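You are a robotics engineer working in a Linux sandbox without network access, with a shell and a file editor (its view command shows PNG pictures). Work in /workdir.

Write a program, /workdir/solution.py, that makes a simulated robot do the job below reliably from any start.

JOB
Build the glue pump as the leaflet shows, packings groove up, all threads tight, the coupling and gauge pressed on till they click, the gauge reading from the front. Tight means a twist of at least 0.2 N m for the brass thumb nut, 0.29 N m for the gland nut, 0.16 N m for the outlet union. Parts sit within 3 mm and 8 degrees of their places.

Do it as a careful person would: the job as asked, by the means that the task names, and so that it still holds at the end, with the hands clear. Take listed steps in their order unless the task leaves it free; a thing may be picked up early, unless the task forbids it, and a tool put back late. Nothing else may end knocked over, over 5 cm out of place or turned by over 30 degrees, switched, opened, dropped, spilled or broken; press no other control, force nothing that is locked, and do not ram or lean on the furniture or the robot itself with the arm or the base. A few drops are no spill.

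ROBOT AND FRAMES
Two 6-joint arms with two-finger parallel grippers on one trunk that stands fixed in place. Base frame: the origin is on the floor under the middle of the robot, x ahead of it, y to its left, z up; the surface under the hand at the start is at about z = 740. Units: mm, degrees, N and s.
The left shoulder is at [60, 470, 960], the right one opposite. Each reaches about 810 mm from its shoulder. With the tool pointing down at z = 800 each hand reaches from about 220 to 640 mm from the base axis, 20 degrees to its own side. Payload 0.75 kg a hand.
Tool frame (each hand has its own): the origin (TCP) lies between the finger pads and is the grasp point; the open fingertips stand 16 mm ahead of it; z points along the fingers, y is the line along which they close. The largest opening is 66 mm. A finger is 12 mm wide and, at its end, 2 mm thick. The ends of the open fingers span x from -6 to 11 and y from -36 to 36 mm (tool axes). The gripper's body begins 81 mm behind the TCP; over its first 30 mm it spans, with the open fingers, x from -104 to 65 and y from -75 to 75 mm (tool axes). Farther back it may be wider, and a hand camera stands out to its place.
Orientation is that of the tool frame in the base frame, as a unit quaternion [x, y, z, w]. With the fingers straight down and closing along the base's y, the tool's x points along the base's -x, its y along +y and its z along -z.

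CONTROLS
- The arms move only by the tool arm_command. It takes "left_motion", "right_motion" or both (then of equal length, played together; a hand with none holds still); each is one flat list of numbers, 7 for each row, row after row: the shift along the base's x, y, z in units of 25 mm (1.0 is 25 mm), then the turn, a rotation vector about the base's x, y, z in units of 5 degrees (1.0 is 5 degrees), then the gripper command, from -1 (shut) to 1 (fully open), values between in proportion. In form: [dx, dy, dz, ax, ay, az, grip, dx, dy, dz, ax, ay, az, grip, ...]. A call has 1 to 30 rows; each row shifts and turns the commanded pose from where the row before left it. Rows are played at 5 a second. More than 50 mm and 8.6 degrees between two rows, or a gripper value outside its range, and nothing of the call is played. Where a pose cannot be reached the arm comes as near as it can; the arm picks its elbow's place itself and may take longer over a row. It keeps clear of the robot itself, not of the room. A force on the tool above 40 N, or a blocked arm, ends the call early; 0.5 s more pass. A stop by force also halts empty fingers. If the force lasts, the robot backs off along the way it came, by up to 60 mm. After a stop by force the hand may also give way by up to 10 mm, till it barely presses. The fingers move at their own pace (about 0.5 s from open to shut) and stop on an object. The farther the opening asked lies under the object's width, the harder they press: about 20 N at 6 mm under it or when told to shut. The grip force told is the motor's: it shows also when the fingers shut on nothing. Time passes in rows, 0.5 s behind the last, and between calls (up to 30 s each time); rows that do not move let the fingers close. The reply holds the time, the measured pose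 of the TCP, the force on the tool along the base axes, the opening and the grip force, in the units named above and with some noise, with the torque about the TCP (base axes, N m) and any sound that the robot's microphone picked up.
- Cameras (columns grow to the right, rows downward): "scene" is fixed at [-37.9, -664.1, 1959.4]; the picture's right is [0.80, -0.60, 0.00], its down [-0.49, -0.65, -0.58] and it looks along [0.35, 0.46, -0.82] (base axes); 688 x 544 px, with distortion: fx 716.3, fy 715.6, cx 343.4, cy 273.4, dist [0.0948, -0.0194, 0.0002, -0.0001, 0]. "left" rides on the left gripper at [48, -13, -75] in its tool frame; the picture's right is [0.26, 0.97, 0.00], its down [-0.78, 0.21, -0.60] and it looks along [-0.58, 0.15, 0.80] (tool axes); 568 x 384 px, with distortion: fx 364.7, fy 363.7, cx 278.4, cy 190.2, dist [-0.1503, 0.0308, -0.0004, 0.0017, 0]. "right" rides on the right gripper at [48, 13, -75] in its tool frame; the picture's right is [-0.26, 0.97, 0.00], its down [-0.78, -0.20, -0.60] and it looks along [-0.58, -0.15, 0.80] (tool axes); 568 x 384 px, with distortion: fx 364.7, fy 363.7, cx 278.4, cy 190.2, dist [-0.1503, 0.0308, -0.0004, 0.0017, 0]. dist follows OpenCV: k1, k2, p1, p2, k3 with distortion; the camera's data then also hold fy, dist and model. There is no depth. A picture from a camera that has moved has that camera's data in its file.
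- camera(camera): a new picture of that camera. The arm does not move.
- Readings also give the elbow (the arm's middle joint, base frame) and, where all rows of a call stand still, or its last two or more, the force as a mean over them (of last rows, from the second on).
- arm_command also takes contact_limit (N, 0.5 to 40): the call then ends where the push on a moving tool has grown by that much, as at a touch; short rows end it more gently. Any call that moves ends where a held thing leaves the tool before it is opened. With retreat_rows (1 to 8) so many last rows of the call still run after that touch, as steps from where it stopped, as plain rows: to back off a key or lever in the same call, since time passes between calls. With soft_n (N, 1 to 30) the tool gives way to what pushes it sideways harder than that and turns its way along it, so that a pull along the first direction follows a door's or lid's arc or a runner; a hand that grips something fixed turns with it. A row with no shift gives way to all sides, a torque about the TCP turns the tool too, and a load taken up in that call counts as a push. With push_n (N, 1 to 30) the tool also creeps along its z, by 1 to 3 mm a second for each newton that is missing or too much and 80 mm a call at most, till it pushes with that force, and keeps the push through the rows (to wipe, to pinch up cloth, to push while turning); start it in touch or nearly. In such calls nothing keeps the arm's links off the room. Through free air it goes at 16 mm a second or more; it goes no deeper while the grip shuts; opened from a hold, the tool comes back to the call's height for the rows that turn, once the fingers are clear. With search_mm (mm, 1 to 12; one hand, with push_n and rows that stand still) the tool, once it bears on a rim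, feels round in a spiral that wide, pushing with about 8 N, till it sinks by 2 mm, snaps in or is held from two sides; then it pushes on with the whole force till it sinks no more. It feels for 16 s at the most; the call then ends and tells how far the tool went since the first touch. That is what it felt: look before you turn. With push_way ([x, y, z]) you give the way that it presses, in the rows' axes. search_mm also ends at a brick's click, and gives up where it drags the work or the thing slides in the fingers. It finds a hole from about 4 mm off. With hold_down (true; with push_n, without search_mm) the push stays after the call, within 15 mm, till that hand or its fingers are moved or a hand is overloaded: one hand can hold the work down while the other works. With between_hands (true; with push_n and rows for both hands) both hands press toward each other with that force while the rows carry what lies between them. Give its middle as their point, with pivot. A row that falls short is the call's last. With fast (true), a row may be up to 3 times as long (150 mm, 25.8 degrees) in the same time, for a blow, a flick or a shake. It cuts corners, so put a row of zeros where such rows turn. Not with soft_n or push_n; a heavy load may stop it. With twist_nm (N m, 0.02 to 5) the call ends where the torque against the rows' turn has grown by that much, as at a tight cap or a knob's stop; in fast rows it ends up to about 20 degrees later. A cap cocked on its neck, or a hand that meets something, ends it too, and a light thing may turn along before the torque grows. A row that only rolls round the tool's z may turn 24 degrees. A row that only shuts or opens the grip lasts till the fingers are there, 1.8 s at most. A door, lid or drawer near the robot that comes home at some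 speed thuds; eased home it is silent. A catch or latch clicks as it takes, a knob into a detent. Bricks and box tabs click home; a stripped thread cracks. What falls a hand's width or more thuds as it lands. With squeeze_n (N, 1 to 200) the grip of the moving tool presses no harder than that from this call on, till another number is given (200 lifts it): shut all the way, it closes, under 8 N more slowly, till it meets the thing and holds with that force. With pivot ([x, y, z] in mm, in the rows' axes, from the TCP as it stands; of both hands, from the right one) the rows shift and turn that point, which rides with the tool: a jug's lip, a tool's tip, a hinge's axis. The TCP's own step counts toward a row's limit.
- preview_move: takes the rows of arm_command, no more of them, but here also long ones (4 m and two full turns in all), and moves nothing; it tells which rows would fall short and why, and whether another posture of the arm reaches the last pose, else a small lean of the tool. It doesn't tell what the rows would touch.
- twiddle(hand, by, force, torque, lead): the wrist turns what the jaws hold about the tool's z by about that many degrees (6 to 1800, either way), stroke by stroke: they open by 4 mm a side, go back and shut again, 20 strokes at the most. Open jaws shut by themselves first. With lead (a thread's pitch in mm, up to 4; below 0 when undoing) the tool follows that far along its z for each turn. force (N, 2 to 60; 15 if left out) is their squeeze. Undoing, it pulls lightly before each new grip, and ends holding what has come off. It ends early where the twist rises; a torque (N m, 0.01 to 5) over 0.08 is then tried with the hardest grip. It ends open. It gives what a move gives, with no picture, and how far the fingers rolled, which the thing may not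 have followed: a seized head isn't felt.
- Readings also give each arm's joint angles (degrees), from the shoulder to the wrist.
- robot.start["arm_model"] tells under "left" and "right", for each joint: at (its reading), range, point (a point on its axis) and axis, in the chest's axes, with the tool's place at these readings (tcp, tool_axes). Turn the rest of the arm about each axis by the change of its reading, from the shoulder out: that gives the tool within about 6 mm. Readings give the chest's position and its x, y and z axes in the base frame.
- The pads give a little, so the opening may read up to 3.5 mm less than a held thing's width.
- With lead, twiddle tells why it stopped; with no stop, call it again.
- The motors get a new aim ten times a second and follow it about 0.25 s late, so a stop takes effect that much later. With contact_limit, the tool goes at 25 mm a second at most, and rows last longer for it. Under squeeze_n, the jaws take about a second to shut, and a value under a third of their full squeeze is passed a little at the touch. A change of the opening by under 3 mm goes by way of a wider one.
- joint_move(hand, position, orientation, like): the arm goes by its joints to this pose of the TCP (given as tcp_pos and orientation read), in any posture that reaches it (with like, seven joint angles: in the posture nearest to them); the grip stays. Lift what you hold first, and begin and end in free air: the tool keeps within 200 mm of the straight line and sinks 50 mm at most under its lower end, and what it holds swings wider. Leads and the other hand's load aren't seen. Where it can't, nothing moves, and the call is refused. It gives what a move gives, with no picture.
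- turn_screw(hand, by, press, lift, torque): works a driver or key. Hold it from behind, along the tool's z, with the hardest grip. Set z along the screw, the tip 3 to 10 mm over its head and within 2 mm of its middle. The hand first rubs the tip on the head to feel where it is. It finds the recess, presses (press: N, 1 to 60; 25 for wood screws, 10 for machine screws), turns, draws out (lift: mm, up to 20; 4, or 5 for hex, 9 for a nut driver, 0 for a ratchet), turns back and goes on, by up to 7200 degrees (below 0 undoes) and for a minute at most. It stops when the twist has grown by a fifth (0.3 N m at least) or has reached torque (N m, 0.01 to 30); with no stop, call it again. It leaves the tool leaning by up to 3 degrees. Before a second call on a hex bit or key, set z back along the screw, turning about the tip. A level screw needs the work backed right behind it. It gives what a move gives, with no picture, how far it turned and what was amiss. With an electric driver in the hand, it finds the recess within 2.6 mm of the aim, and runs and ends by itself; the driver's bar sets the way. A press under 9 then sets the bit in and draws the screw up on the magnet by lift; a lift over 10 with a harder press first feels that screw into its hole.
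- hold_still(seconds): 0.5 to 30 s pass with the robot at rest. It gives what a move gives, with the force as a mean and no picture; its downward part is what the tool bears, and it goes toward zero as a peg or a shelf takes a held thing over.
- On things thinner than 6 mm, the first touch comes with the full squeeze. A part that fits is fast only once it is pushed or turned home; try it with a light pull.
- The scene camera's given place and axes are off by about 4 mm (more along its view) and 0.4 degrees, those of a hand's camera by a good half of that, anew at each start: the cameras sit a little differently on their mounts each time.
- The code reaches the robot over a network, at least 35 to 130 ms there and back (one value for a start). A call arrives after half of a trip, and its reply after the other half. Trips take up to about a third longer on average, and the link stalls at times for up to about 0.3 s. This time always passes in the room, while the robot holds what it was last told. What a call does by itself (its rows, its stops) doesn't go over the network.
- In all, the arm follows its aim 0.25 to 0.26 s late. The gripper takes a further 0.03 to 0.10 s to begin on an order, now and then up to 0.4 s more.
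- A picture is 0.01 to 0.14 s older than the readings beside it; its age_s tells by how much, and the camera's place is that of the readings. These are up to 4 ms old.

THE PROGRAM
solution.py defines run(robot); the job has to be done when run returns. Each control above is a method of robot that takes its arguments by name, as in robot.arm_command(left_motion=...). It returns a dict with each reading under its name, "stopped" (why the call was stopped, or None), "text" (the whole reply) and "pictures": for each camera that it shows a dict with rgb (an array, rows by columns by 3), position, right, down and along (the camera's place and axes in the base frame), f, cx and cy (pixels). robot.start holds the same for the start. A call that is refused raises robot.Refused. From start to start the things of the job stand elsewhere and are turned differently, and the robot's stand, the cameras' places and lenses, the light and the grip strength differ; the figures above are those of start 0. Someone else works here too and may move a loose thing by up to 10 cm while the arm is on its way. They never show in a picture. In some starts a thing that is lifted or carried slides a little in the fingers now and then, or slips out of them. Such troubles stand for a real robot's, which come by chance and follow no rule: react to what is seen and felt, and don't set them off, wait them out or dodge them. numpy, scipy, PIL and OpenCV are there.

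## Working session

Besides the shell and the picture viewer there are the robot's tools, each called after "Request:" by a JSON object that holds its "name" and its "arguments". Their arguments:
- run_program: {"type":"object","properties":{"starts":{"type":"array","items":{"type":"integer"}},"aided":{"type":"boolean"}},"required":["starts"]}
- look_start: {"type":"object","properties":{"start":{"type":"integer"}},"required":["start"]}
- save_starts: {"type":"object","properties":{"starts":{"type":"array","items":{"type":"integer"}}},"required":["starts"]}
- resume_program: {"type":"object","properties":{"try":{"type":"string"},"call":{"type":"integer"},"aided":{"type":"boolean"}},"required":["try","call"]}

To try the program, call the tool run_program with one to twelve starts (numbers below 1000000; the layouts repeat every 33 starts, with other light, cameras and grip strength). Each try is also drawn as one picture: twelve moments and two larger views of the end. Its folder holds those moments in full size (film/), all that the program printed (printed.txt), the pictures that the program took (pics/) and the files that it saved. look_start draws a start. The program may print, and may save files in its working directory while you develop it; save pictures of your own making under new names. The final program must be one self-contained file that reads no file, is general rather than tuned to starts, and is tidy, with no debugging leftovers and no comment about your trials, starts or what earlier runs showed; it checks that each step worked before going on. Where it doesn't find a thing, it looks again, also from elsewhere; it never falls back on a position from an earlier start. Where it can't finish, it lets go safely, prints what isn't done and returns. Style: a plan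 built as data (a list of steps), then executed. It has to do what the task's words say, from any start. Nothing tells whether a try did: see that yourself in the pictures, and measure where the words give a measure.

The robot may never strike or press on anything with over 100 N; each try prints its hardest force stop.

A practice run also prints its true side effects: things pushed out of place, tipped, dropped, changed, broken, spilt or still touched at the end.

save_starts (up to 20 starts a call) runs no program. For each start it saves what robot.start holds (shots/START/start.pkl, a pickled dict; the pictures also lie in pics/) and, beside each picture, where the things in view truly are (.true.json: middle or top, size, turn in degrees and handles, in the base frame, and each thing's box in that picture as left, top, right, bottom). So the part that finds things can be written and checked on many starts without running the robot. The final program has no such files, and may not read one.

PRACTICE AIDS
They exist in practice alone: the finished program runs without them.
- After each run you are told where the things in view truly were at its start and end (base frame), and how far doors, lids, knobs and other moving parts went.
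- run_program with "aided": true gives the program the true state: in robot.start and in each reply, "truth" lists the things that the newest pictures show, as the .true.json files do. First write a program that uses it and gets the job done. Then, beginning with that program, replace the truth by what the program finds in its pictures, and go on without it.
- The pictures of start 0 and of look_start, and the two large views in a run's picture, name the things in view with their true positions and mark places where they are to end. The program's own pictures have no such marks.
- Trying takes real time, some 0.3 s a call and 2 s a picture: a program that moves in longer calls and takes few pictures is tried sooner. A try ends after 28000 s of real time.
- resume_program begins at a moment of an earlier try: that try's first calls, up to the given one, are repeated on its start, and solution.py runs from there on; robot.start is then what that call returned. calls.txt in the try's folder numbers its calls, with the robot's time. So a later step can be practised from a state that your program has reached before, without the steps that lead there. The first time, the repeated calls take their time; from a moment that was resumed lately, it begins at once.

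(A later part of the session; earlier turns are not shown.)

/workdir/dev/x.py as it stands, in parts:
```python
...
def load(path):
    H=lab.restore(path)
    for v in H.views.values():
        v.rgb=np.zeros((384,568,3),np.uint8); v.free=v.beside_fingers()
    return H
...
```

```bash
cd /workdir; cat src/b_shapes.py | sed -n 1,214p; cat tmp/k6.py; cat runs/042_start10/calls.txt | tail -20
```

```text
from a_arm import *
from functools import lru_cache
from scipy.spatial import ConvexHull


# ------------------------------------------------------------------ the parts

class Kind:
    """A sort of part: turned outlines of (radius, height), listed outward over the top and on round.

    A corner with a third entry is too faint to look for. face: the height and the radii of the round top face.
    """

    def __init__(self, name, colour=None, face=None, profile=(), ball=0.0, pieces=(), lines=(), ground=None, period=0):
        self.name, self.colour, self.face, self.ball = name, colour, face, ball
        self.pieces, self.period = pieces, period
        self.ground = ground or face and ("table", face[2] + 8)
        if ball:
            profile = [(0.97 * ball * np.sin(a), ball * (1 + 0.97 * np.cos(a)), 0) for a in np.linspace(0, np.pi, 9)]
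        self.cones, self.rings = np.zeros((0, 6)), np.zeros((0, 6))
        self.lines = np.array(lines, float).reshape(-1, 6)
        if len(profile):
            corners = np.array([corner[:2] for corner in profile], float)
            following = np.roll(corners, -1, 0)
            out = (following - corners)[:, ::-1] * [-1, 1] / norm(following - corners, axis=1)[:, None]
            out += np.roll(out, 1, 0)
            sharp = [len(corner) == 2 and corner[0] > 0 for corner in profile]
            self.cones = np.c_[0 * corners, corners, following][corners[:, 0] + following[:, 0] > 0.01]
            self.rings = np.c_[0 * corners, corners, out / norm(out, axis=1)[:, None]][sharp]
        for piece, (x, y, z) in pieces:
            self.cones = np.vstack([self.cones, piece.cones + [x, y, 0, z, 0, z]])
            self.rings = np.vstack([self.rings, piece.rings + [x, y, 0, z, 0, 0]])
            self.lines = np.vstack([self.lines, piece.lines + [x, y, z] * 2])
        self.height = self.cones[:, 3].max()
        self.radius = (norm(self.cones[:, :2], axis=1) + self.cones[:, [2, 4]].max(1)).max()
        self.mark = np.array([0, 0, face[0] if face else self.height])

    def rests(self, steepest=180):
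        """The ways in which it can lie on a table: (tilt, height of the middle of its underside)."""
        if self.ball or self.pieces or self is GASKET:
            return [(0, 0.0)]
        radii, heights = (np.linspace(self.cones[:, k], self.cones[:, k + 2], 21)[1::2] for k in (2, 3))
        centre = np.array([0, np.average(heights, weights=radii ** 2 * (self.cones[:, 3] - self.cones[:, 5]))])
        corners = np.vstack([self.cones[:, 2:4], self.cones[:, 2:4] * [-1, 1]])
        hull, rests = ConvexHull(corners), []
        for ends, (out, up, offset) in zip(corners[hull.simplices], hull.equations):
            along = (ends - centre) @ [up, -out] / (-offset - up * centre[1])
            if out > -1e-6 and min(along) < -0.15 and max(along) > 0.15:
                rests.append((round(np.degrees(np.arccos(-up))), -offset))
        return sorted(rest for rest in rests if rest[0] <= steepest)

    @lru_cache(None)
    def rims(self):
        """Points all over it."""
        return np.vstack([[x, y, z] + r * CIRCLE for x, y, *ends in self.cones for r, z in np.linspace(ends[:2], ends[2:], 6)])

    @lru_cache(None)
    def columns(self):
        """Upright cylinders (x, y, radius, top) that together hold it."""
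        tops = {}
        for x, y, r, z in self.cones[:, :4]:
            tops[x, y, r] = max(z, tops.get((x, y, r), 0))
        if self.ground and self.ground[0] == "green":
            tops.update({(x, y, 27): PLATE for x in np.linspace(-100, 100, 7) for y in (-27, 11, 49)})
        if self is CASTING:
            tops.update({(0.65 * x, 0.65 * y, 10): 19 for x, y, _ in CORNERS})
        return np.array([(x, y, r, z) for (x, y, r), z in tops.items()
                         if not any(key[:2] == (x, y) and key[2] > r and top >= z for key, top in tops.items())])

    def blocks(self, starts, ways):
        """Which of these rays, in the part's own frame, hit it."""
        cx, cy, r0, z0, r1, z1 = self.cones.T
        (x, y, z), (dx, dy, dz) = starts.T[:, :, None], ways.T[:, :, None]
        x, y, flat = x - cx, y - cy, z0 == z1
        slope = (r1 - r0) / np.where(flat, 1, z1 - z0)
        r, dr = r0 + slope * (z - z0), slope * dz
        a, b, c = dx * dx + dy * dy - dr * dr + 1e-12, x * dx + y * dy - r * dr, x * x + y * y - r * r
        root = np.sqrt(np.maximum(b * b - a * c, 0))
        t = (z0 - z) / (dz + 1e-12)
        r = np.hypot(x + t * dx, y + t * dy)
        hit = flat & (t > 0) & ((r - r0) * (r - r1) <= 0)
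        for t in (-b - root) / a, (-b + root) / a:
            hit |= ~flat & (root > 0) & (t > 0) & ((z + t * dz - z0) * (z + t * dz - z1) <= 0)
        return hit.any(1)

    def outline(self, eye, step):
        """Points and tangents of the edges that show from eye, in the part's own frame."""
        edges = []
        for x, y, r, z, out, up in self.rings:
            count = max(10, int(2 * np.pi * r / step))
            angles = (np.arange(count) + 0.5) * 2 * np.pi / count
            radial = np.c_[np.cos(angles), np.sin(angles), 0 * angles]
            edges.append(np.c_[radial * r + [x, y, z], cross(UP, radial), radial * out + up * UP])
        lines = [(line[:3], line[3:], UP) for line in self.lines]
        for x, y, r, top, r1, bottom in self.cones:
            away = eye[:2] - [x, y]
            if r == r1 and top - bottom > 4 and norm(away) > 1.3 * r:
                for side in -1, 1:
                    radial = spin(heading(away) + side * np.degrees(np.arccos(r / norm(away))))[:, 0]
                    lines.append((radial * r + [x, y, bottom], radial * r + [x, y, top], radial))
        for start, end, out in lines:
            count = max(1, int(norm(end - start) / step / 2))
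            points = start + (np.arange(count)[:, None] + 0.5) / count * (end - start)
            edges.append(np.c_[points, np.tile(np.r_[(end - start) / norm(end - start), out], (count, 1))])
        if self.ball:
            # A polished ball shows its rim and, more clearly, the mirrored horizon.
            toward = (eye - self.ball * UP) / norm(eye - self.ball * UP)
            angles = np.linspace(0, 2 * np.pi, max(20, int(5 * self.ball / step)), endpoint=False)
            level = np.c_[np.cos(angles), np.sin(angles), 0 * angles]
            for out in toward + level, cross(toward, level[::2]):
                out /= norm(out, axis=1)[:, None]
                along = np.roll(out, 1, 0) - np.roll(out, -1, 0)
                edges.append(np.c_[self.ball * (UP + out), along / norm(along, axis=1)[:, None], out])
        points, tangents, out = np.split(np.vstack(edges), 3, axis=1)
        shows = ~self.blocks(points + 0.12 * out, eye - points)
        return points[shows], tangents[shows]


class Body:
    """A part at a place: base is the middle of its underside."""

    def __init__(self, kind, base, axes=np.eye(3)):
        self.kind, self.base, self.axes = kind, np.array(base, float), axes
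        self.support = self.shown = self.evidence = 0.0
        self.unrest = 0  # the largest tilt that a knock or a fall may have given it

    def point(self, *local):
        return self.base + self.axes @ np.array(local, float)

    def mark(self):
        return self.point(*self.kind.mark)

    def middle(self):
        return self.point(0, 0, self.kind.height / 2)

    def heading(self):
        return bearing_of(self.axes)

    def tilt(self):
        return np.degrees(np.arccos(np.clip(self.axes[2, 2], -1, 1)))

    def turned(self, vector, pivot):
        return Body(self.kind, pivot + turn(vector) @ (self.base - pivot), turn(vector) @ self.axes)

    def swivelled(self, most):
        """The body, and if it is not round, the same turned about its axis by up to so many degrees."""
        return [self.turned(by * self.axes[:, 2], self.base) for by in (range(-most, most + 1, 6) if self.kind.pieces else [0])]

    def blocks(self, points, eye):
        return self.kind.blocks((points - self.base) @ self.axes, (eye - points) @ self.axes)

    def columns(self):
        """Upright cylinders (x, y, radius, top) that together hold it."""
        kind, (upright, aside) = self.kind, (abs(self.axes[2, 2]), norm(self.axes[:2, 2]))
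        if self.tilt() > 25:
            top = self.middle()[2] + upright * kind.height / 2 + aside * kind.radius
            return np.array([[*self.middle()[:2], np.hypot(aside * kind.height / 2, kind.radius), top]])
        columns = kind.columns()
        return np.insert(self.base + columns[:, [0, 1, 3]] @ self.axes.T, 2, columns[:, 2], axis=1)


def resting(kind, rest, bearing, spot):
    """The part lying in one of its ways, its middle over a spot of the ground, its top toward bearing."""
    axes = spin(bearing) @ turn([0, rest[0], 0])
    return Body(kind, spot + rest[1] * UP - axes[:, 2] * [1, 1, 0] * kind.height / 2, axes)


def polygon(corners):
    return [(*a, *b) for a, b in zip(corners, corners[1:] + corners[:1])]


PACKING = [(6.4, 0), (6.4, 8), (8.4, 8), (9.7, 5, 0), (11.1, 8), (13, 8), (13, 0)]
SEAT = Kind("valve seat", "white", (16, 8.8, 15), [(5.8, 0), (5.8, 13), (8.8, 16), (15, 16), (15, 0)])
LARGE_BALL = Kind("large ball", "mirror", (13, 0, 6.8), ball=9.5)
SMALL_BALL = Kind("small ball", "mirror", (9.6, 0, 5), ball=7)
CAGE = Kind("ball cage", "brass", (34, 0, 17.6), [(0, 34), (17.2, 34), (18.5, 32.7), (18.5, 0), (15.4, 0), (15.4, 31, 0), (0, 31)])
CYLINDER = Kind("cylinder", "steel", (76, 19.4, 22),
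                [(19.4, 0, 0), (19.4, 76), (22, 76), (22, 62.3), (27, 62.3), (27, 59, 0), (23.6, 59, 0), (23.6, 0)])
GASKET = Kind("gasket", "orange", (8, 22.6, 27.4), [(22.6, 0), (22.6, 8), (27.4, 8), (27.4, 0)])
PISTON = Kind("piston", "white", (16, 0, 19), [(0, 101), (4, 101), (6, 98), (6, 16), (19, 16), (19, 0), (0, 0)])
NUT = Kind("thumb nut", "brass", (15, 4.3, 13.2),
           [(4.3, 0), (4.3, 15), (13.2, 15), (13.5, 5.5), (8.5, 5), (8.5, 0)])
RING = Kind("support ring", "brass", (8, 6.6, 13), [(6.3, 0), (6.3, 7), (7.5, 8), (13, 8), (13, 0)])
BLUE = Kind("blue packing", "blue", (8, 6.4, 13), PACKING)
WHITE = Kind("white packing", "white", (8, 6.4, 13), PACKING)
GLAND = Kind("gland nut", "brass", (22, 6.7, 22.7), [(6.7, 16, 0), (6.7, 22), (22.8, 22), (22.8, 0), (18.5, 0), (18.5, 16, 0)])
COUPLING = Kind("coupling", "red", (24.5, 0, 10), [(0, 24.5), (10, 24.5), (10, 21.3), (7.5, 21.3, 0), (7.5, 17.4, 0), (11, 17.4),
                                                   (11, 0), (6.5, 0), (6.5, 11, 0), (0, 11)])
UNION = Kind("outlet union", "steel", (29, 0, 15), [(0, 45), (4, 45), (4, 31), (15, 29), (15, 0), (11.5, 0), (11.5, 25, 0), (0, 25)])
GAUGE = Kind("gauge", "white", (30, 20, 22.3), [(0, 30), (20, 30), (22.3, 29.5), (22.3, 27.5, 0), (22, 27.4, 0), (22, 14.3), (19.5, 12.3),
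                                                (11.5, 12.3), (11.5, 0), (5.5, 0), (4.3, 1.5), (4.3, 12, 0), (0, 12)], period=360)
BOX = Kind("stuffing box", "steel", (43, 14, 18), [(13.7, 14, 0), (13.7, 41.5), (15, 43), (18, 43), (18, 17, 0), (28.1, 17), (28.1, 0)])
EAR = Kind("ear", "green", (17.2, 4.9, 11.2), [(4.9, 6, 0), (4.9, 17.2), (11.2, 17.2), (11.2, 6)])
POCKET = Kind("pocket", "steel", (26, 15.5, 19), [(5.8, 20), (15.5, 20.1, 0), (15.5, 26), (19, 26), (19, 20)])
STUD = Kind("stud", "steel", (121, 0, 3.5), [(0, 121), (2.9, 121), (4, 119.5, 0), (4, 97, 0), (6.5, 97), (6.5, 20), (0, 20)])
BOSS = Kind("outlet boss", "steel", (34, 4.3, 11), [(4.3, 20, 0), (4.3, 32), (6.5, 34), (11, 34), (11, 20)])
NIPPLE = Kind("gauge nipple", "brass", (38, 0, 2.6), [(0, 38), (2.6, 38), (4, 36, 0), (4, 27.5), (7.7, 27.4, 0), (7.7, 20, 0), (0, 20)],
              lines=polygon([spin(angle) @ [9, 0, 27.5] for angle in range(30, 360, 60)]))
NEEDLE = 225
CORNERS = [spin(angle)[:, 0] * 58 for angle in (90, 210, 330)]
BOSS_AT, NIPPLE_AT, PLATE = (97.2, 10, 0), (-96.8, 10, 0), 20
CASTING = Kind("top casting", "steel", BOX.face, pieces=[(BOX, (0, 0, 0))] + [(EAR, at) for at in CORNERS], ground=("table", 48), period=120,
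               lines=[np.array([(30, side, 15), (48, side, 15)]) @ spin(heading(at)).T for at in CORNERS for side in (-7.7, 7.7)])
PLATE_MIDDLE, PLATE_HALF = np.array([0, 13, 18]), np.array([122, 61])
PLATE_EDGES = polygon([PLATE_MIDDLE + [*PLATE_HALF * corner, 0] for corner in ((-1, -1), (1, -1), (1, 1), (-1, 1))])


def pump_of(pieces):
    return Kind("pump foot", "steel", POCKET.face, pieces=pieces, lines=PLATE_EDGES, ground=("green", 28))


FOOT = pump_of([(POCKET, (0, 0, 0)), (BOSS, BOSS_AT), (NIPPLE, NIPPLE_AT)] + [(STUD, at) for at in CORNERS])
LOOSE = {SEAT: 1, LARGE_BALL: 1, CAGE: 1, CYLINDER: 1, GASKET: 1, PISTON: 1, CASTING: 1, NUT: 3, RING: 1,
         BLUE: 2, WHITE: 1, GLAND: 1, COUPLING: 1, SMALL_BALL: 1, UNION: 1, GAUGE: 1}
import sys; sys.path[:0]=['/workdir/dev']
import mock; from mock import *
builtins.note=lambda *a,**k:None
n=int(sys.argv[1]); M=ROB[0]=Mock(n); M.layout=n; job=M.job=Job(M); job.survey(); pump=job.world.pump
for k in eval(sys.argv[2]):
  pump.kind=pump_of([*FOOT.pieces,*[(PLAN[i].kind,PLAN[i].at) for i in range(k)]]); step=PLAN[k]; body=job.place_of(step,step.release); g0=GRIPS[step.kind]
  for spare in 14,8,0:
    g=Grip(g0.width,g0.height,spare,x=g0.x,y=g0.y); res=[]; bs=np.arange(0,360,5)
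    for arm in job.arms:
      for lean in 22,29,36,43,50,57:
        c=job.awkwardness(arm,lean,body,g,[pump],bs,step.entries[0]+30-step.release); i=c.argmin(); ax=hand_axes(bs[i],lean); p=g.tool_at(body,ax)
        if c[i]==1000: continue
        j=arm.solve(p,ax)
        res.append((c[i]+lean**2/40+max(lean-30,0)**2/3,f'{arm.name[0]}{lean}/{wrap(bs[i]-heading(body.base-arm.shoulder)):.0f}:c{c[i]:.0f},s{norm(p-WRIST*ax[:,2]-arm.shoulder):.0f},w{j[4]:.0f}'))
    print(step.kind.name,spare,[r[1] for r in sorted(res)[:5]])
40 83.5 s camera
41 87.9 s arm_command
42 88.0 s camera
43 92.2 s arm_command
44 92.3 s camera
45 95.9 s arm_command
46 96.8 s joint_move
47 100.7 s arm_command
48 102.7 s arm_command
49 104.2 s arm_command
50 105.6 s arm_command
51 107.0 s arm_command
52 108.5 s arm_command
53 109.7 s arm_command
54 110.6 s arm_command
55 112.5 s arm_command
56 114.2 s arm_command
57 115.1 s joint_move
58 120.7 s arm_command
59 120.8 s camera
```

```bash
cd /workdir; cat src/d_world.py
```

```text
from c_sight import *
from scipy.optimize import linear_sum_assignment


# ------------------------------------------------------------------ the table

AT_TIPS = 48
# Boxes that hold the right hand behind its fingers: their spans along the tool's axes, and a spacing for points on them.
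HAND = [((-18, 19), (-76, 76), (-100, -71), 6.5), ((19, 42), (-26, 26), (-100, -81), 7), ((41, 66), (2, 24), (-93, -70), 6),
        ((-24, 24), (-58, 58), (-100, -84), 7), ((-30, 30), (-44, 44), (-110, -94), 9), ((-40, -18), (-22, 22), (-100, -82), 7),
        ((-110, -18), (-30, 30), (-140, -89), 14), ((-35, 35), (-35, 35), (-220, -100), 18)]


class Sighting:
    """Where one picture showed a part, kept in the camera's frame so that calibration can move it."""

    def __init__(self, view, body, merit, landmark=None):
        self.view, self.kind, self.merit, self.landmark = view, body.kind, merit, landmark
        self.local = (body.mark() - view.eye) @ view.axes

    def ray(self):
        return self.view.axes @ self.local

    def place(self):
        ray = self.ray()
        return self.view.eye + ray * (TABLE + self.kind.mark[2] - self.view.eye[2]) / ray[2] - self.kind.mark

    def belongs_to(self, bodies):
        """Whether it is a seeming ball on or behind one of these bodies, as a hole or the end of a rod may be."""
        top, foot = self.place() + 2 * CIRCLE + self.kind.mark, self.place() + 7 * CIRCLE + UP
        return self.kind.ball and any(body.blocks(top, self.view.eye).any() or body.blocks(foot, self.view.eye).mean() > 0.6
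                                      for body in bodies if not body.kind.ball)


def calibrate(arms, sightings, tolerance):
    """Fits the arms' joint and camera errors, and the landmarks' places, to the sightings."""
    landmarks = list({id(s.landmark): s.landmark for s in sightings}.values())
    prior = np.tile(np.array([0.6, 0.6, 0.6, 2, 2, 2, 1.5, 1.5, 1.5, 0.3, 0.3, 0.3, 5, 1.5, 1.5]), 2) ** -2
    for _ in range(3):
        normal = np.diag(np.r_[prior, np.full(2 * len(landmarks), 1e-4)])
        pull = np.r_[-prior * np.concatenate([arm.errors for arm in arms]), np.zeros(2 * len(landmarks))]
        for sighting in sightings:
            view, ray = sighting.view, sighting.ray()
            depth, lever = norm(ray), view.eye + ray - view.at
            sight = np.outer(ray, ray) / depth ** 2
            whiten = (np.eye(3) - sight) / (0.1 + depth / 1200) + sight / (depth * (0.01 + depth / 1500 / sighting.kind.face[2]))
            miss = whiten @ (sighting.landmark.mark() - view.eye - ray)
            rates, first, own = np.zeros((3, len(pull))), 15 * arms.index(view.arm), 30 + 2 * landmarks.index(sighting.landmark)
            rates[:, first:first + 15] = np.c_[np.radians(view.jacobian[:3] + cross(view.jacobian[3:].T, lever).T),
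                                               view.hand, np.radians(cross(view.hand.T, ray).T), np.eye(3)]
            rates[:, own:own + 2] = -np.eye(3)[:, :2]
            rates, weight = whiten @ rates, 1 / (1 + miss @ miss / tolerance ** 2)
            normal += weight * rates.T @ rates
            pull += weight * rates.T @ miss
            sighting.miss = miss
        step = np.linalg.solve(normal, pull)
        for arm, change in zip(arms, step[:30].reshape(2, 15)):
            arm.errors += change
        for landmark, change in zip(landmarks, step[30:].reshape(-1, 2)):
            landmark.base[:2] += change
        for view in {s.view for s in sightings}:
            view.place()
    return normal


def gather(sightings, radius):
    """Gives the sightings of one part a common landmark; returns those seen more than once."""
    kept, left = [], [(s, s.place()) for s in sightings]
    while left:
        groups = [[(s, p) for s, p in left if s.kind is seed.kind and norm(p - at) < radius] for seed, at in left]
        group = max(groups, key=lambda members: sum(s.merit for s, _ in members))
        if len(group) < 2:
            break
        landmark = Body(group[0][0].kind, np.median([p for _, p in group], 0))
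        for sighting, _ in group:
            sighting.landmark = landmark
            kept.append(sighting)
        left = [(s, p) for s, p in left if not any(s is member for member, _ in group)]
    return kept


def sightings_in(view, kinds):
    """All that looks like one of these kinds of part, the likeliest first."""
    found = []
    for score, guess in view.candidates(kinds):
        core = guess.kind.pieces[0][0] if guess.kind.pieces else guess.kind
        body = view.fit(Body(core, guess.base), reach=2, doubt=(5, 5, 4, 1, 1, 1))
        if score * body.support > 0.1:
            found.append(Sighting(view, Body(guess.kind, body.base, body.axes), score * body.support))
    found.sort(key=lambda s: -s.merit * (0.3 if s.kind.ball else 1))
    kept = []
    for sighting in found:
        ray = sighting.ray() / norm(sighting.ray())
        rivals = [other for other in kept if norm(cross(ray, other.ray())) < 0.8 * other.kind.face[2] + 5]
        if all(other.kind.ball or (sighting.merit > 0.7 * other.merit and not sighting.kind.ball) for other in rivals):
            kept.append(sighting)
    return kept


def name_parts(sightings, kinds):
    """One place for each of the kinds listed, so that the sightings agree best with them."""
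    spots = []
    for sighting in sorted(sightings, key=lambda s: -s.merit):
        near = [spot for spot in spots if norm(spot[0].place() - sighting.place()) < 12]
        near[0].append(sighting) if near else spots.append([sighting])
    merits = np.array([[sum(s.merit for s in spot if s.kind is kind) for kind in kinds] for spot in spots])
    parts = []
    for row, column in zip(*linear_sum_assignment(np.sqrt(merits.reshape(-1, len(kinds))), maximize=True)):
        if merits[row, column] > 0.17:
            own = [s for s in spots[row] if s.kind is kinds[column]]
            parts.append(Body(kinds[column], np.average([s.place() for s in own], 0, [s.merit ** 3 for s in own])))
    return parts


class World:
    """What is known of the table: the parts, the wall, the leaflet and the arms' errors."""

    CELL = 5.0
    GRID = np.dstack([*np.mgrid[150:900:CELL, -650:850:CELL], np.full((150, 300), TABLE)])

    def __init__(self, arms):
        self.arms, self.parts, self.pump = arms, [], None
        self.bare = np.zeros(self.GRID.shape[:2], bool)

    def take_stock(self, views, sightings):
        """Calibrates the arms on the survey's pictures and lists their parts; tells whether all were found."""
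        clear = [s for s in sightings if s.merit > 0.25 and not s.kind.ball]
        for radius, tolerance in (30, 15), (20, 6), (10, 3), (5, 2):
            calibrate(self.arms, gather(clear, radius), tolerance)
        kinds = [FOOT] + [kind for kind, count in LOOSE.items() for _ in range(count)]
        for _ in range(2):
            self.parts = name_parts([s for s in sightings if not s.belongs_to(self.parts)], kinds)
            for part in self.parts:
                self.find_heading(part, views)
        anchors = []
        for part in self.parts:
            for kind, at in part.kind.pieces or [(part.kind, (0, 0, 0))]:
                landmark = Body(kind, part.point(*at), part.axes) if part.kind.pieces else part
                anchors += self.anchors(views, landmark, [other for other in self.parts if other is not part])
        calibrate(self.arms, anchors, 2)
        for part in self.parts:
            if part.kind.pieces:
                self.refit(part, views)
        self.map_table(views)
        self.pump = next((part for part in self.parts if part.kind is FOOT), None)
        if self.pump:
            shown, edgy = sum(self.ground_in(view).astype(int) for view in views)
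            self.marked, self.surveyed = ndimage.binary_dilation(edgy > 0.35 * shown), copy.deepcopy((self.pump.base, self.pump.axes))
        return len(self.parts) == len(kinds)

    @staticmethod
    def anchors(views, landmark, others):
        """The close, clear sightings of a landmark."""
        mark = landmark.mark()
        others = [other for other in others if norm(other.base - landmark.base) < other.kind.radius + other.kind.height + 30]
        for view in views:
            if not landmark.kind.ball and norm(mark - view.eye) < 480 and view.shows(view.pixels(mark[None]))[0]:
                body = view.fit(landmark, others, doubt=(2, 2, 3, 0.2, 0.2, 1))
                if body.support > 0.45 and body.shown > 0.7:
                    yield Sighting(view, body, body.support, landmark)

    @staticmethod
    def find_heading(part, views):
        near = [view for view in views if norm(part.mark() - view.eye) < 480] or views
        if part.kind is GAUGE:
            part.axes = spin(np.argmax(sum(view.needle(part) for view in near)) - NEEDLE)
        elif part.kind.pieces:
            part.axes = spin(np.argmax(sum(view.turned_to_fit(part) for view in near)))

    @staticmethod
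    def refit(part, views):
        fits = [view.fit(part, reach=2) for view in views if norm(part.mark() - view.eye) < 480]
        best = max(fits + [part], key=lambda fit: fit.support * fit.shown)
        part.base, part.axes = best.base, best.axes

    def map_table(self, views):
        """Finds the bare table, and from it the wall at its end and the leaflet."""
        x, y = self.GRID[..., 0], self.GRID[..., 1]
        surely = (x > 380) & (y > -400) & (y < 580) & ((x < 570) | (abs(y - 50) > 280))
        for view in views:
            pixels = view.pixels(self.GRID)
            seen = view.shows(pixels) & (norm(self.GRID - view.eye, axis=2) < 520)
            colours = sample(cv2.blur(view.rgb, (3, 3)), pixels)
            table = seen & (likeness(colours, view.table_colour())["table"] > 0.5) & (colours.min(2) < 235)
            if (seen & surely).sum() > 500 and table[seen & surely].mean() > 0.4:
                self.bare |= ndimage.binary_opening(table, iterations=2)
        ends = (y[0] > 560) & (self.bare[(x[:, 0] > 350) & (x[:, 0] < 750)].mean(0) < 0.25)
        self.wall = y[0][ends].min(initial=850) - self.CELL
        taken = ~self.bare
        for *at, radius, _ in pillars_of(self.parts):
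            taken &= norm(self.GRID[..., :2] - at, axis=2) > radius + 12
        leaflet = ndimage.binary_opening(taken & (x > 530) & (y > -300) & (y < 400), iterations=5)
        leaflet = leaflet.astype(np.uint8)
        if leaflet.any():
            cv2.fillConvexPoly(leaflet, cv2.convexHull(cv2.findNonZero(leaflet)), 1)
        self.from_leaflet = (ndimage.distance_transform_edt(1 - leaflet) - ndimage.distance_transform_edt(leaflet)) * self.CELL
        self.from_clutter = (ndimage.distance_transform_edt(~ndimage.binary_opening(taken, iterations=2)) - 0.5) * self.CELL

    def distances(self, field, points):
        return ndimage.map_coordinates(field, ((points[:, :2] - self.GRID[0, 0, :2]) / self.CELL).T, order=1, mode="nearest")

    def room(self, points):
        """How far these points keep from the wall and the leaflet, which leans back."""
        leaflet = self.distances(self.from_leaflet, points) + np.minimum((points[:, 2] - TABLE) / 5, 15)
        return min((self.wall - points[:, 1]).min(), leaflet.min())

    def crowding(self, points, pillars):
        """A penalty for these points of a hand coming near the pillars, other clutter, the wall or the leaflet."""
        height = points[:, 2] - TABLE
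        gaps = [np.maximum(self.distances(self.from_clutter, points), height - 13).min() + 4, height[AT_TIPS:].min() + 4]
        aside, over = gaps_between(points, pillars, 8, 6)
        gap = min(gaps + [np.maximum(aside, 1.5 * over).min(initial=99)])
        return max(8 - gap, 0) ** 2 * 1.5 + 300 * max(1 - gap, 0) + max(35 - self.room(points), 0) ** 2 / 10

    def from_plate(self, points):
        """How far outside the edge of the pump's plate these points lie."""
        return (abs((points - self.pump.point(*PLATE_MIDDLE)) @ self.pump.axes[:, :2]) - PLATE_HALF).max(-1)

    def ground(self, points):
        """The spots of the table, or of the pump's foot, under these points."""
        return points * [1, 1, 0] + np.multiply.outer(TABLE + PLATE * (self.from_plate(points) < -7), UP)

    def rests_at(self, kind, spot, unrest):
        """The ways (tilt, height, play in the tilt) in which a part may lie there: on the table, on the plate, or propped on its edge."""
        edge = self.from_plate(spot) / (max(kind.radius, kind.height / 2) + 20)
        rests = [(tilt, height + rise, 0) for tilt, height in kind.rests(unrest) for rise in [0] * int(edge > -1) + [PLATE] * int(edge < 1)]
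        if abs(edge) < 1 and not (kind.ball or kind.pieces):
            rests += [(tilt, -(kind.rims() @ turn([0, tilt, 0])[2]).min(), 8) for tilt in (20, 45, 68, 112, 135, 160)
                      if tilt < (60 if kind is GASKET else unrest)]
        return rests

    def bears(self, body, slack):
        """Whether the table and the pump's plate would bear a body that lies so."""
        points = body.base + body.kind.rims() @ body.axes.T
        gap = np.maximum(self.from_plate(points), points[:, 2] - TABLE - PLATE).min()
        steady = any(abs(tilt - body.tilt()) < 6 for tilt, _ in body.kind.rests())
        if points[:, 2].min() > TABLE + PLATE / 2:
            return steady and self.from_plate(body.middle()) < slack
        return -slack < gap and (steady or gap < slack)

    def lying_at(self, view, kind, spot, others, reach, unrest):
        """The part in that of its resting poses, its middle on the line of sight to spot, which the picture bears out best."""
        fits, sight = [], view.eye - spot
        for *rest, play in self.rests_at(kind, spot, unrest):
            guesses = []
            for bearing in range(0, kind.period if kind.pieces else 360 if rest[0] % 180 else 1, 12):
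                body = resting(kind, rest, bearing, np.r_[spot[:2], TABLE])
                body.base += sight * [1, 1, 0] * (body.middle() - spot)[2] / sight[2]
                score, shift = view.search(body, others, reach)
                body.base += shift
                guesses += [(score, body)] * int(self.bears(body, 10))
            fits += [view.fit(body, others, doubt=(5, 5, 0.5 + play / 3, 1 + play, 1 + play, 8))
                     for _, body in sorted(guesses, key=lambda guess: -guess[0])[:4]]
        return max((fit for fit in fits if self.bears(fit, 6)), key=lambda fit: fit.evidence, default=Body(kind, spot))

    def ground_in(self, view):
        """The cells of the ground that the view shows clear of the known parts, and those of them that show an edge."""
        clear, cells = view.free.copy(), self.ground(self.GRID)
        for part in self.parts:
            for x, y, radius, top in part.columns():
                if part is not self.pump or top > TABLE + PLATE + 1:
                    rims = [[x, y, z] + (radius + 3) * CIRCLE for z in (self.ground(np.array([x, y, 0]))[2], top + 2)]
                    cv2.fillConvexPoly(clear, cv2.convexHull(view.pixels(np.vstack(rims)).astype(np.int32)), 0)
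        pixels = view.pixels(cells)
        shown = (sample(cv2.erode(clear, np.ones((9, 9))), pixels) > 0) & (norm(cells - view.eye, axis=2) < 520)
        return np.array([shown, shown & (sample(cv2.dilate(norm(view.field, axis=2), np.ones((5, 5))), pixels) > 0.4)])

    def strays(self, view):
        """Spots of the ground on which the view shows something new."""
        (base, axes), cells = self.surveyed, self.GRID.reshape(-1, 3)
        cells = np.where(self.from_plate(cells)[:, None] < 20, base + (cells - self.pump.base) @ self.pump.axes @ axes.T, cells)
        marked = self.distances(self.marked * 1.0, cells).reshape(self.marked.shape) > 0.5
        found = self.ground_in(view)[1] & ~marked & (self.from_clutter > 6)
        labels = ndimage.label(ndimage.binary_dilation(found, iterations=2))[0] * found
        sizes = np.bincount(labels[found], minlength=1)
        return [self.ground(self.GRID[labels == label].mean(0)) for label in np.argsort(-sizes)[:5] if sizes[label] > 3]

    def free_spots(self, part, wanted, *ways):
        """A few places on the bare table, with the wanted room round them, well within the reach of the arms."""
        spots = self.GRID[::4, ::4].reshape(-1, 3)
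        room = np.minimum(self.distances(self.from_clutter, spots), spots[:, 0] - 230)
        for *at, radius, top in pillars_of(self.parts):
            room = np.minimum(room, norm(spots[:, :2] - at, axis=1) - radius - min(top - TABLE, 90) / 3)
        room -= part.kind.radius
        costs = np.maximum(wanted - room, 0) ** 2 / 5 + 1e4 * (room < 12) + norm(spots - part.base, axis=1) / 50
        for arm, lean in ways:
            reach = norm((spots - arm.shoulder)[:, :2], axis=1) - WRIST * np.sin(np.radians(abs(lean)))
            costs += np.maximum(reach - 500, 0) ** 2 / 150
        for _ in range(3):
            spot = spots[costs.argmin()]
            if costs.min() < 1e4:
                yield spot
            costs += 1e4 * (norm(spots - spot, axis=1) < 60)


def pillars_of(bodies):
    return np.vstack([np.zeros((0, 4))] + [body.columns() for body in bodies])


def gaps_between(points, pillars, wide, high):
    """How far beside and above each pillar each point lies, for those that may come that near."""
    points = points[points[:, 2] < pillars[:, 3].max(initial=0) + high]
    reach = pillars[:, 2:3] + wide
    near = (pillars[:, :2] + reach > points[:, :2].min(0, initial=1e4)) & (pillars[:, :2] - reach < points[:, :2].max(0, initial=-1e4))
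    x, y, radius, top = pillars[near.all(1)].T[:, :, None]
    return np.hypot(points[:, 0] - x, points[:, 1] - y) - radius, points[:, 2] - top


@lru_cache(None)
def hand_points(opening, side):
    """Points over the surface of that side's hand, in the tool's frame; the first AT_TIPS of them lie on the fingertips."""
    stations = np.array([[np.interp(-z, -FINGER[:, 0], column) for column in FINGER.T] for z in np.arange(16, -60, -6)])
    points = [[(x, finger * (opening / 2 + y), z) for z, x0, x1, *ys in stations for x in np.linspace(x0, x1, 4)
               for y in ys for finger in (-1, 1)]]
    for *spans, step in HAND:
        ticks = [np.linspace(low, high, int((high - low) / step) + 2) for low, high in spans]
        grid = np.stack(np.meshgrid(*ticks), -1).reshape(-1, 3)
        outside = (grid[:, 2] == spans[2][1]) | np.isin(grid[:, 0], spans[0]) | np.isin(grid[:, 1], spans[1])
        points.append(grid[outside] * [1, -side, 1])
    return np.vstack(points)
```

View /workdir/runs/042_start10/film.png

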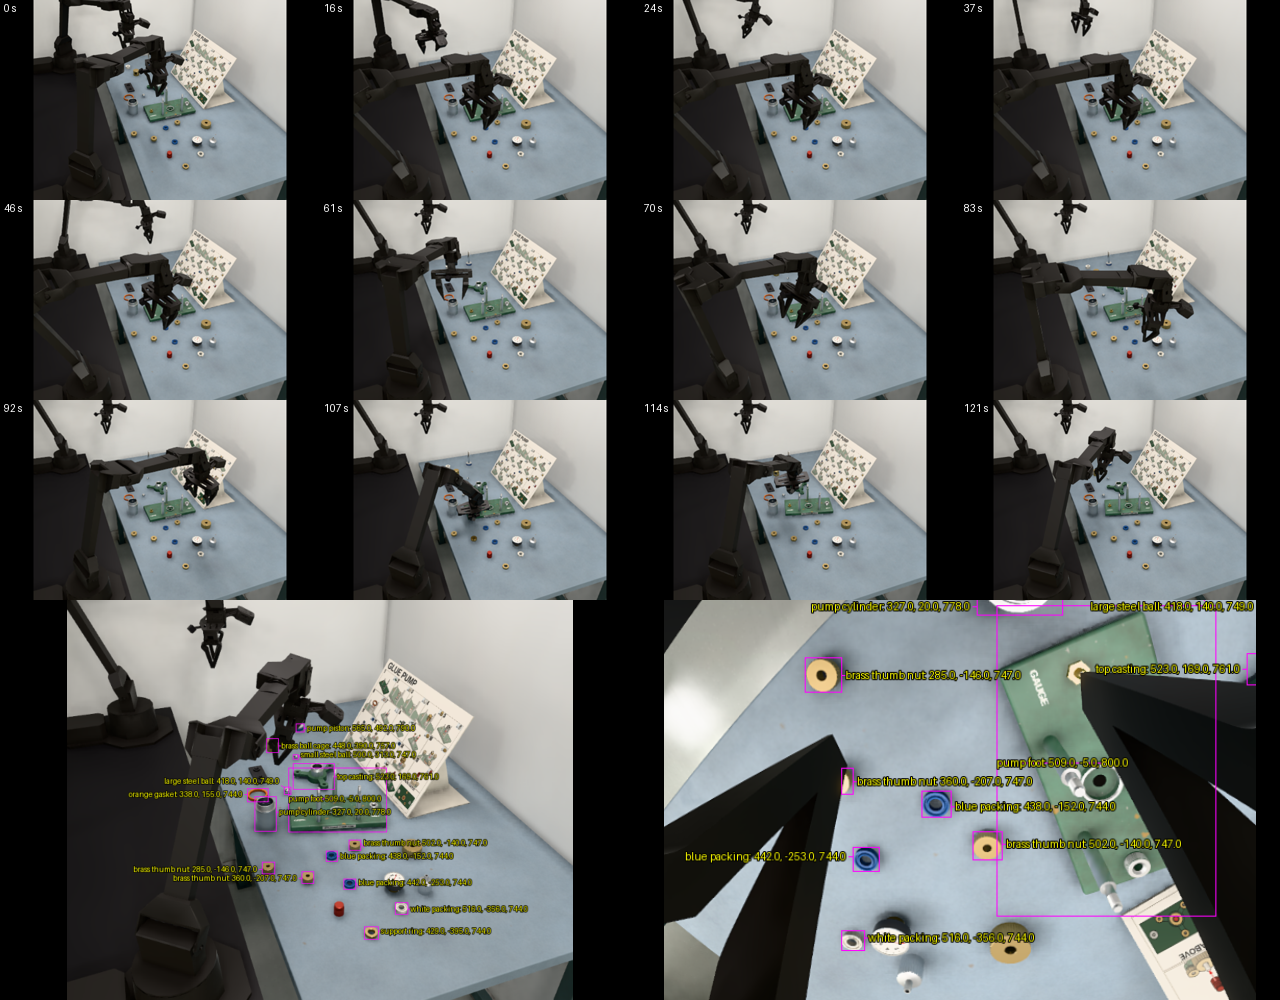

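```bash
cd /workdir; cat dev/mock.py; python3 - <<'E'
import json,glob
for n in range(33):
    for f in sorted(glob.glob(f'shots/{n}/pics/*scene*.true.json')):
        t=json.load(open(f)); t=t if isinstance(t,list) else t.get('things',t)
        for x in t:
            if 'foot' in str(x.get('name','')): print(n,x.get('middle'),x.get('turn',x.get('turned')))
E
```

```text
"""offline dry run of the planner: no contacts, no vision"""
import sys,pickle,json,glob,time,os,builtins; sys.path[:0]=['/workdir/dev','/workdir/src']
import lab; from f_job import *
import f_job,c_sight,e_hands,a_arm
KIND={n:lab.KINDS[k] for n,k in lab.NAMES.items()}
def things(s):
    T={}
    for f in glob.glob(f'/workdir/shots/{s}/pics/*.true.json'):
        d=json.load(open(f))
        for t in (d if isinstance(d,list) else d['things']): T[t['name'],round(t['centre'][0]/4),round(t['centre'][1]/4)]=t
    return list(T.values())
class Mock:
    class Refused(Exception): pass
    def __init__(s,n):
        s.start=pickle.load(open(f'/workdir/shots/{n}/start.pkl','rb')); s.start.setdefault('text',''); s.k={h:Arm(s,h,[]) for h in('left','right')}
        s.q={h:a.joints.copy() for h,a in s.k.items()}; s.c={h:a.forward(a.joints)[:2] for h,a in s.k.items()}; s.a=dict(s.q); s.op={h:66. for h in s.k}; s.t=0; s.n=0; s.job=None; s.worst={}
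    def reply(s,text=''):
        r=dict(stopped=None,text=text,clock=round(s.t))
        for h,a in s.k.items():
            p,R,_=a.forward(s.q[h]); r.update({h+'_tcp_pos':p,h+'_orientation':Rotation.from_matrix(R).as_quat(),h+'_joint angles':np.insert(s.q[h],2,0).tolist(),h+'_opening':s.op[h],h+'_contact_force':np.zeros(3),h+'_wrist_torque':np.zeros(3),h+'_finger_force':0})
        return r
    def move(s,h):
        a=s.k[h]; s.a[h]=a.inverse(*s.c[h],s.a[h]); sh=a.shares(s.q[h]); c=s.a[h]-sh[0]*a.SAG; s.q[h]=np.clip(s.q[h],c-sh[1]*a.FRICTION,c+sh[1]*a.FRICTION)
        s.bad('limit',-np.minimum(s.a[h]-a.limits[:,0],a.limits[:,1]-s.a[h]).min()); s.bad('body',into_body(a,s.q[h]).min(0).max()-3)
        if s.job and s.job.world.parts:
            p,R,_=a.forward(s.q[h]); P=p+hand_points(s.op[h],a.side)@R.T; W=s.job.world; x,y,r,top=pillars_of(s.job.bodies()).T[:,:,None]
            far=(np.hypot(x-p[0],y-p[1])>35)[:,0]
            s.bad('hit',-np.maximum(np.hypot(P[:,0]-x,P[:,1]-y)-r,P[:,2]-top)[far].min()+2)
            s.bad('wall',P[:,1].max()-W.wall+5); s.bad('leaflet',-(W.distances(W.from_leaflet,P)+np.minimum((P[:,2]-TABLE)/5,40))[P[:,2]<1010].min(initial=99)); s.bad('table',TABLE-P[:,2].min())
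    def bad(s,k,v):
        if v>0: s.worst[k]=max(s.worst.get(k,0),round(v))
    def arm_command(s,left_motion=None,right_motion=None,fast=False,**kw):
        h='left' if left_motion else 'right'; rows=np.reshape(left_motion or right_motion,(-1,7)); s.n+=1; m=3 if fast else 1
        assert len(rows)<=30
        if (norm(rows[:,:3],axis=1)*25>50*m).any() or (norm(rows[:,3:6],axis=1)*5>8.6*m).any(): print('LONG',np.round(norm(rows[:,:3],axis=1)*25),np.round(norm(rows[:,3:6],axis=1)*5,1),[f.name for f in __import__('traceback').extract_stack()][-7:],np.round(s.q[h]),np.round(s.job.active.aim)); raise s.Refused('row too long')
        for r in rows:
            p,R=s.c[h]; s.c[h]=(p+r[:3]*25,turn(r[3:6]*5)@R); s.op[h]=(r[6]+1)*33 or s.width; s.move(h); s.t+=.2
        s.t+=.6; r=s.reply()
        if 'twist_nm' in kw and s.job.turned>360*s.step.thread[0]-100: r['stopped']='the torque grew'
        return r
    def joint_move(s,hand,position,orientation,like):
        s.c[hand]=np.array(position),Rotation.from_quat(orientation).as_matrix(); s.move(hand); s.t+=1; return s.reply()
    def hold_still(s,seconds): return s.reply()
    def camera(s,camera):
        a=s.k[camera]; p,R,_=a.forward(s.q[camera]); C=R@a.mount[1]; s.pics+=1
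        return dict(pictures={camera:dict(s.start['pictures'][camera],position=p+R@a.mount[0],right=C[:,0],down=C[:,1],along=C[:,2])})
    pics=0; width=20; tamped=False
def fit(self,guess,others=(),*a,near=None,**kw):
    b=Body(guess.kind,guess.base,guess.axes); kw.update(dict(zip(['reach','doubt'],a))); b.evidence=50; b.support=.1 if guess.kind in SUNKEN and kw.get('doubt',[0])[0]==.7 else .7 if guess.kind is GASKET and guess.tilt()>15 and not ROB[0].tamped else .6-(1e-3*min(abs(wrap(guess.heading()-p.heading())) for p in ([q for q in ROB[0].job.world.parts if q.kind is CASTING] or [ROB[0].job.in_world(ROB[0].job.load.held,self.at,self.hand)])) if guess.kind is CASTING else 0); b.shown=self.edges(b,others,8,near)[3] if kw.get('doubt',[0])[0]!=.7 or guess.base[2]<TABLE+ROB[0].step.at[2]+1 else 0; return b
ROB=[None]; PUSH=Arm.push
View.fit=fit; View.has_colour=lambda *a:True; f_job.ATTEMPTS=2; View.plate_near=lambda s,p:p; World.find_heading=staticmethod(lambda *a:None)
View.needle=lambda self,g:np.arange(360)==int(NEEDLE+heading(g.axes[:,0]))%360
Arm.twist=lambda s:1.; Grip.holds=lambda s,o:True; Arm.is_empty=lambda s:False
def survey(job):
    M=job.robot; W=job.world; T=things(M.layout); rng=np.random.default_rng(M.layout)
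    for a in job.arms: a.regain_aim(); a.go(a.swing(*job.listed_pose(a,*PARK))); job.look(a)
    for t in T:
        k=KIND.get(t['name'])
        if k:
            ax=spin(t['yaw']); b=np.r_[t['centre'][:2],TABLE]-(ax@[0,13,0] if k is FOOT else 0)
            if sum(p.kind is k for p in W.parts)<LOOSE.get(k,1) and all(norm(p.base-b)>10 for p in W.parts): W.parts.append(Body(k,b,ax))
    for k,c in LOOSE.items():
        while sum(p.kind is k for p in W.parts)<c:
            b=np.r_[rng.uniform(230,540),rng.uniform(-400,550),TABLE]
            if all(norm(p.base-b)>p.kind.radius+k.radius+35 for p in W.parts): W.parts.append(Body(k,b,spin(rng.uniform(0,360))))
    W.pump=next(p for p in W.parts if p.kind is FOOT)
    W.marked=W.bare; W.surveyed=W.pump.base.copy(),W.pump.axes
    W.wall=max(max(p.base[1] for p in W.parts)+70,600); F=W.pump.base; leaf=(W.GRID[...,0]>max(F[0]+170,575))&(abs(W.GRID[...,1]-F[1])<150)
    for p in W.parts: leaf&=norm(W.GRID-p.base,axis=2)>70
    W.from_leaflet=(ndimage.distance_transform_edt(~leaf)-ndimage.distance_transform_edt(leaf))*5; W.from_clutter=W.from_leaflet*0+99
Job.survey=survey
def dry(n,verbose):
    M=ROB[0]=Mock(n); M.layout=n; job=M.job=Job(M); out=[]; st={'turned':0}
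    def note(tag,view=None,*b,**kw):
        if tag=='plan': out.append(f"{kw['arm'][0]}{kw['lean']}:{kw['cost']:.0f}{'R' if kw['relay'] is not None else ''}")
        if tag=='strokes': out.append(f"S{kw['arm'][0]}{kw['lean']}/{kw['first']-kw['last']}:{kw['cost']:.0f}"); st['turned']=0
        if tag=='tamp': M.tamped=True
        if tag=='stroke': st['turned']=kw['turned']
        if tag in('draw','dragged','tamp'): out.append(tag+' '+' '.join(f'{k}={lab.fmt(v)}' for k,v in kw.items()))
        if tag=='TROUBLE': out.append('!'+str(kw['why']))
        if tag in('aim','pick') and b[0].shown<(.15 if tag=='aim' else .6): out.append(f'{tag}{b[0].shown:.2f}')
    builtins.note=note; Arm.push=lambda s,*a:s.heard.append('snap') if job.placed else PUSH(s,*a)
    job.survey(); t0=time.time(); line=[]; M.worst={}; M.step=PLAN[0]; M.width=13; line.append(' '.join(out)+str(M.worst))
    for step in PLAN:
        M.worst={}; M.step=step; out.clear(); M.tamped=False; M.width=GRIPS[step.kind].width
        try: job.carry_out(step)
        except Impasse as t: out.append('FAIL '+str(t)); job.load=job.placed=None; job.world.pump.kind=pump_of([*job.world.pump.kind.pieces,(step.kind,step.at)])
        line.append(step.kind.name.split()[-1][:4]+' '+' '.join(out)+(str(M.worst).replace("'",'').replace(' ','') if M.worst else ''))
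    print(n,f't={M.t:.0f} calls={M.n} pics={M.pics} cpu={time.time()-t0:.0f} |',' | '.join(line),flush=True)
if __name__=='__main__':
    builtins.print_=print; f_job.print=lambda *a:None
    for n in sys.argv[1:]: dry(int(n),1)
0 None None
1 None None
2 None None
3 None None
4 None None
5 None None
6 None None
7 None None
8 None None
9 None None
10 None None
11 None None
12 None None
13 None None
14 None None
15 None None
16 None None
17 None None
18 None None
19 None None
20 None None
21 None None
22 None None
23 None None
24 None None
25 None None
26 None None
27 None None
28 None None
29 None None
30 None None
31 None None
32 None None
```

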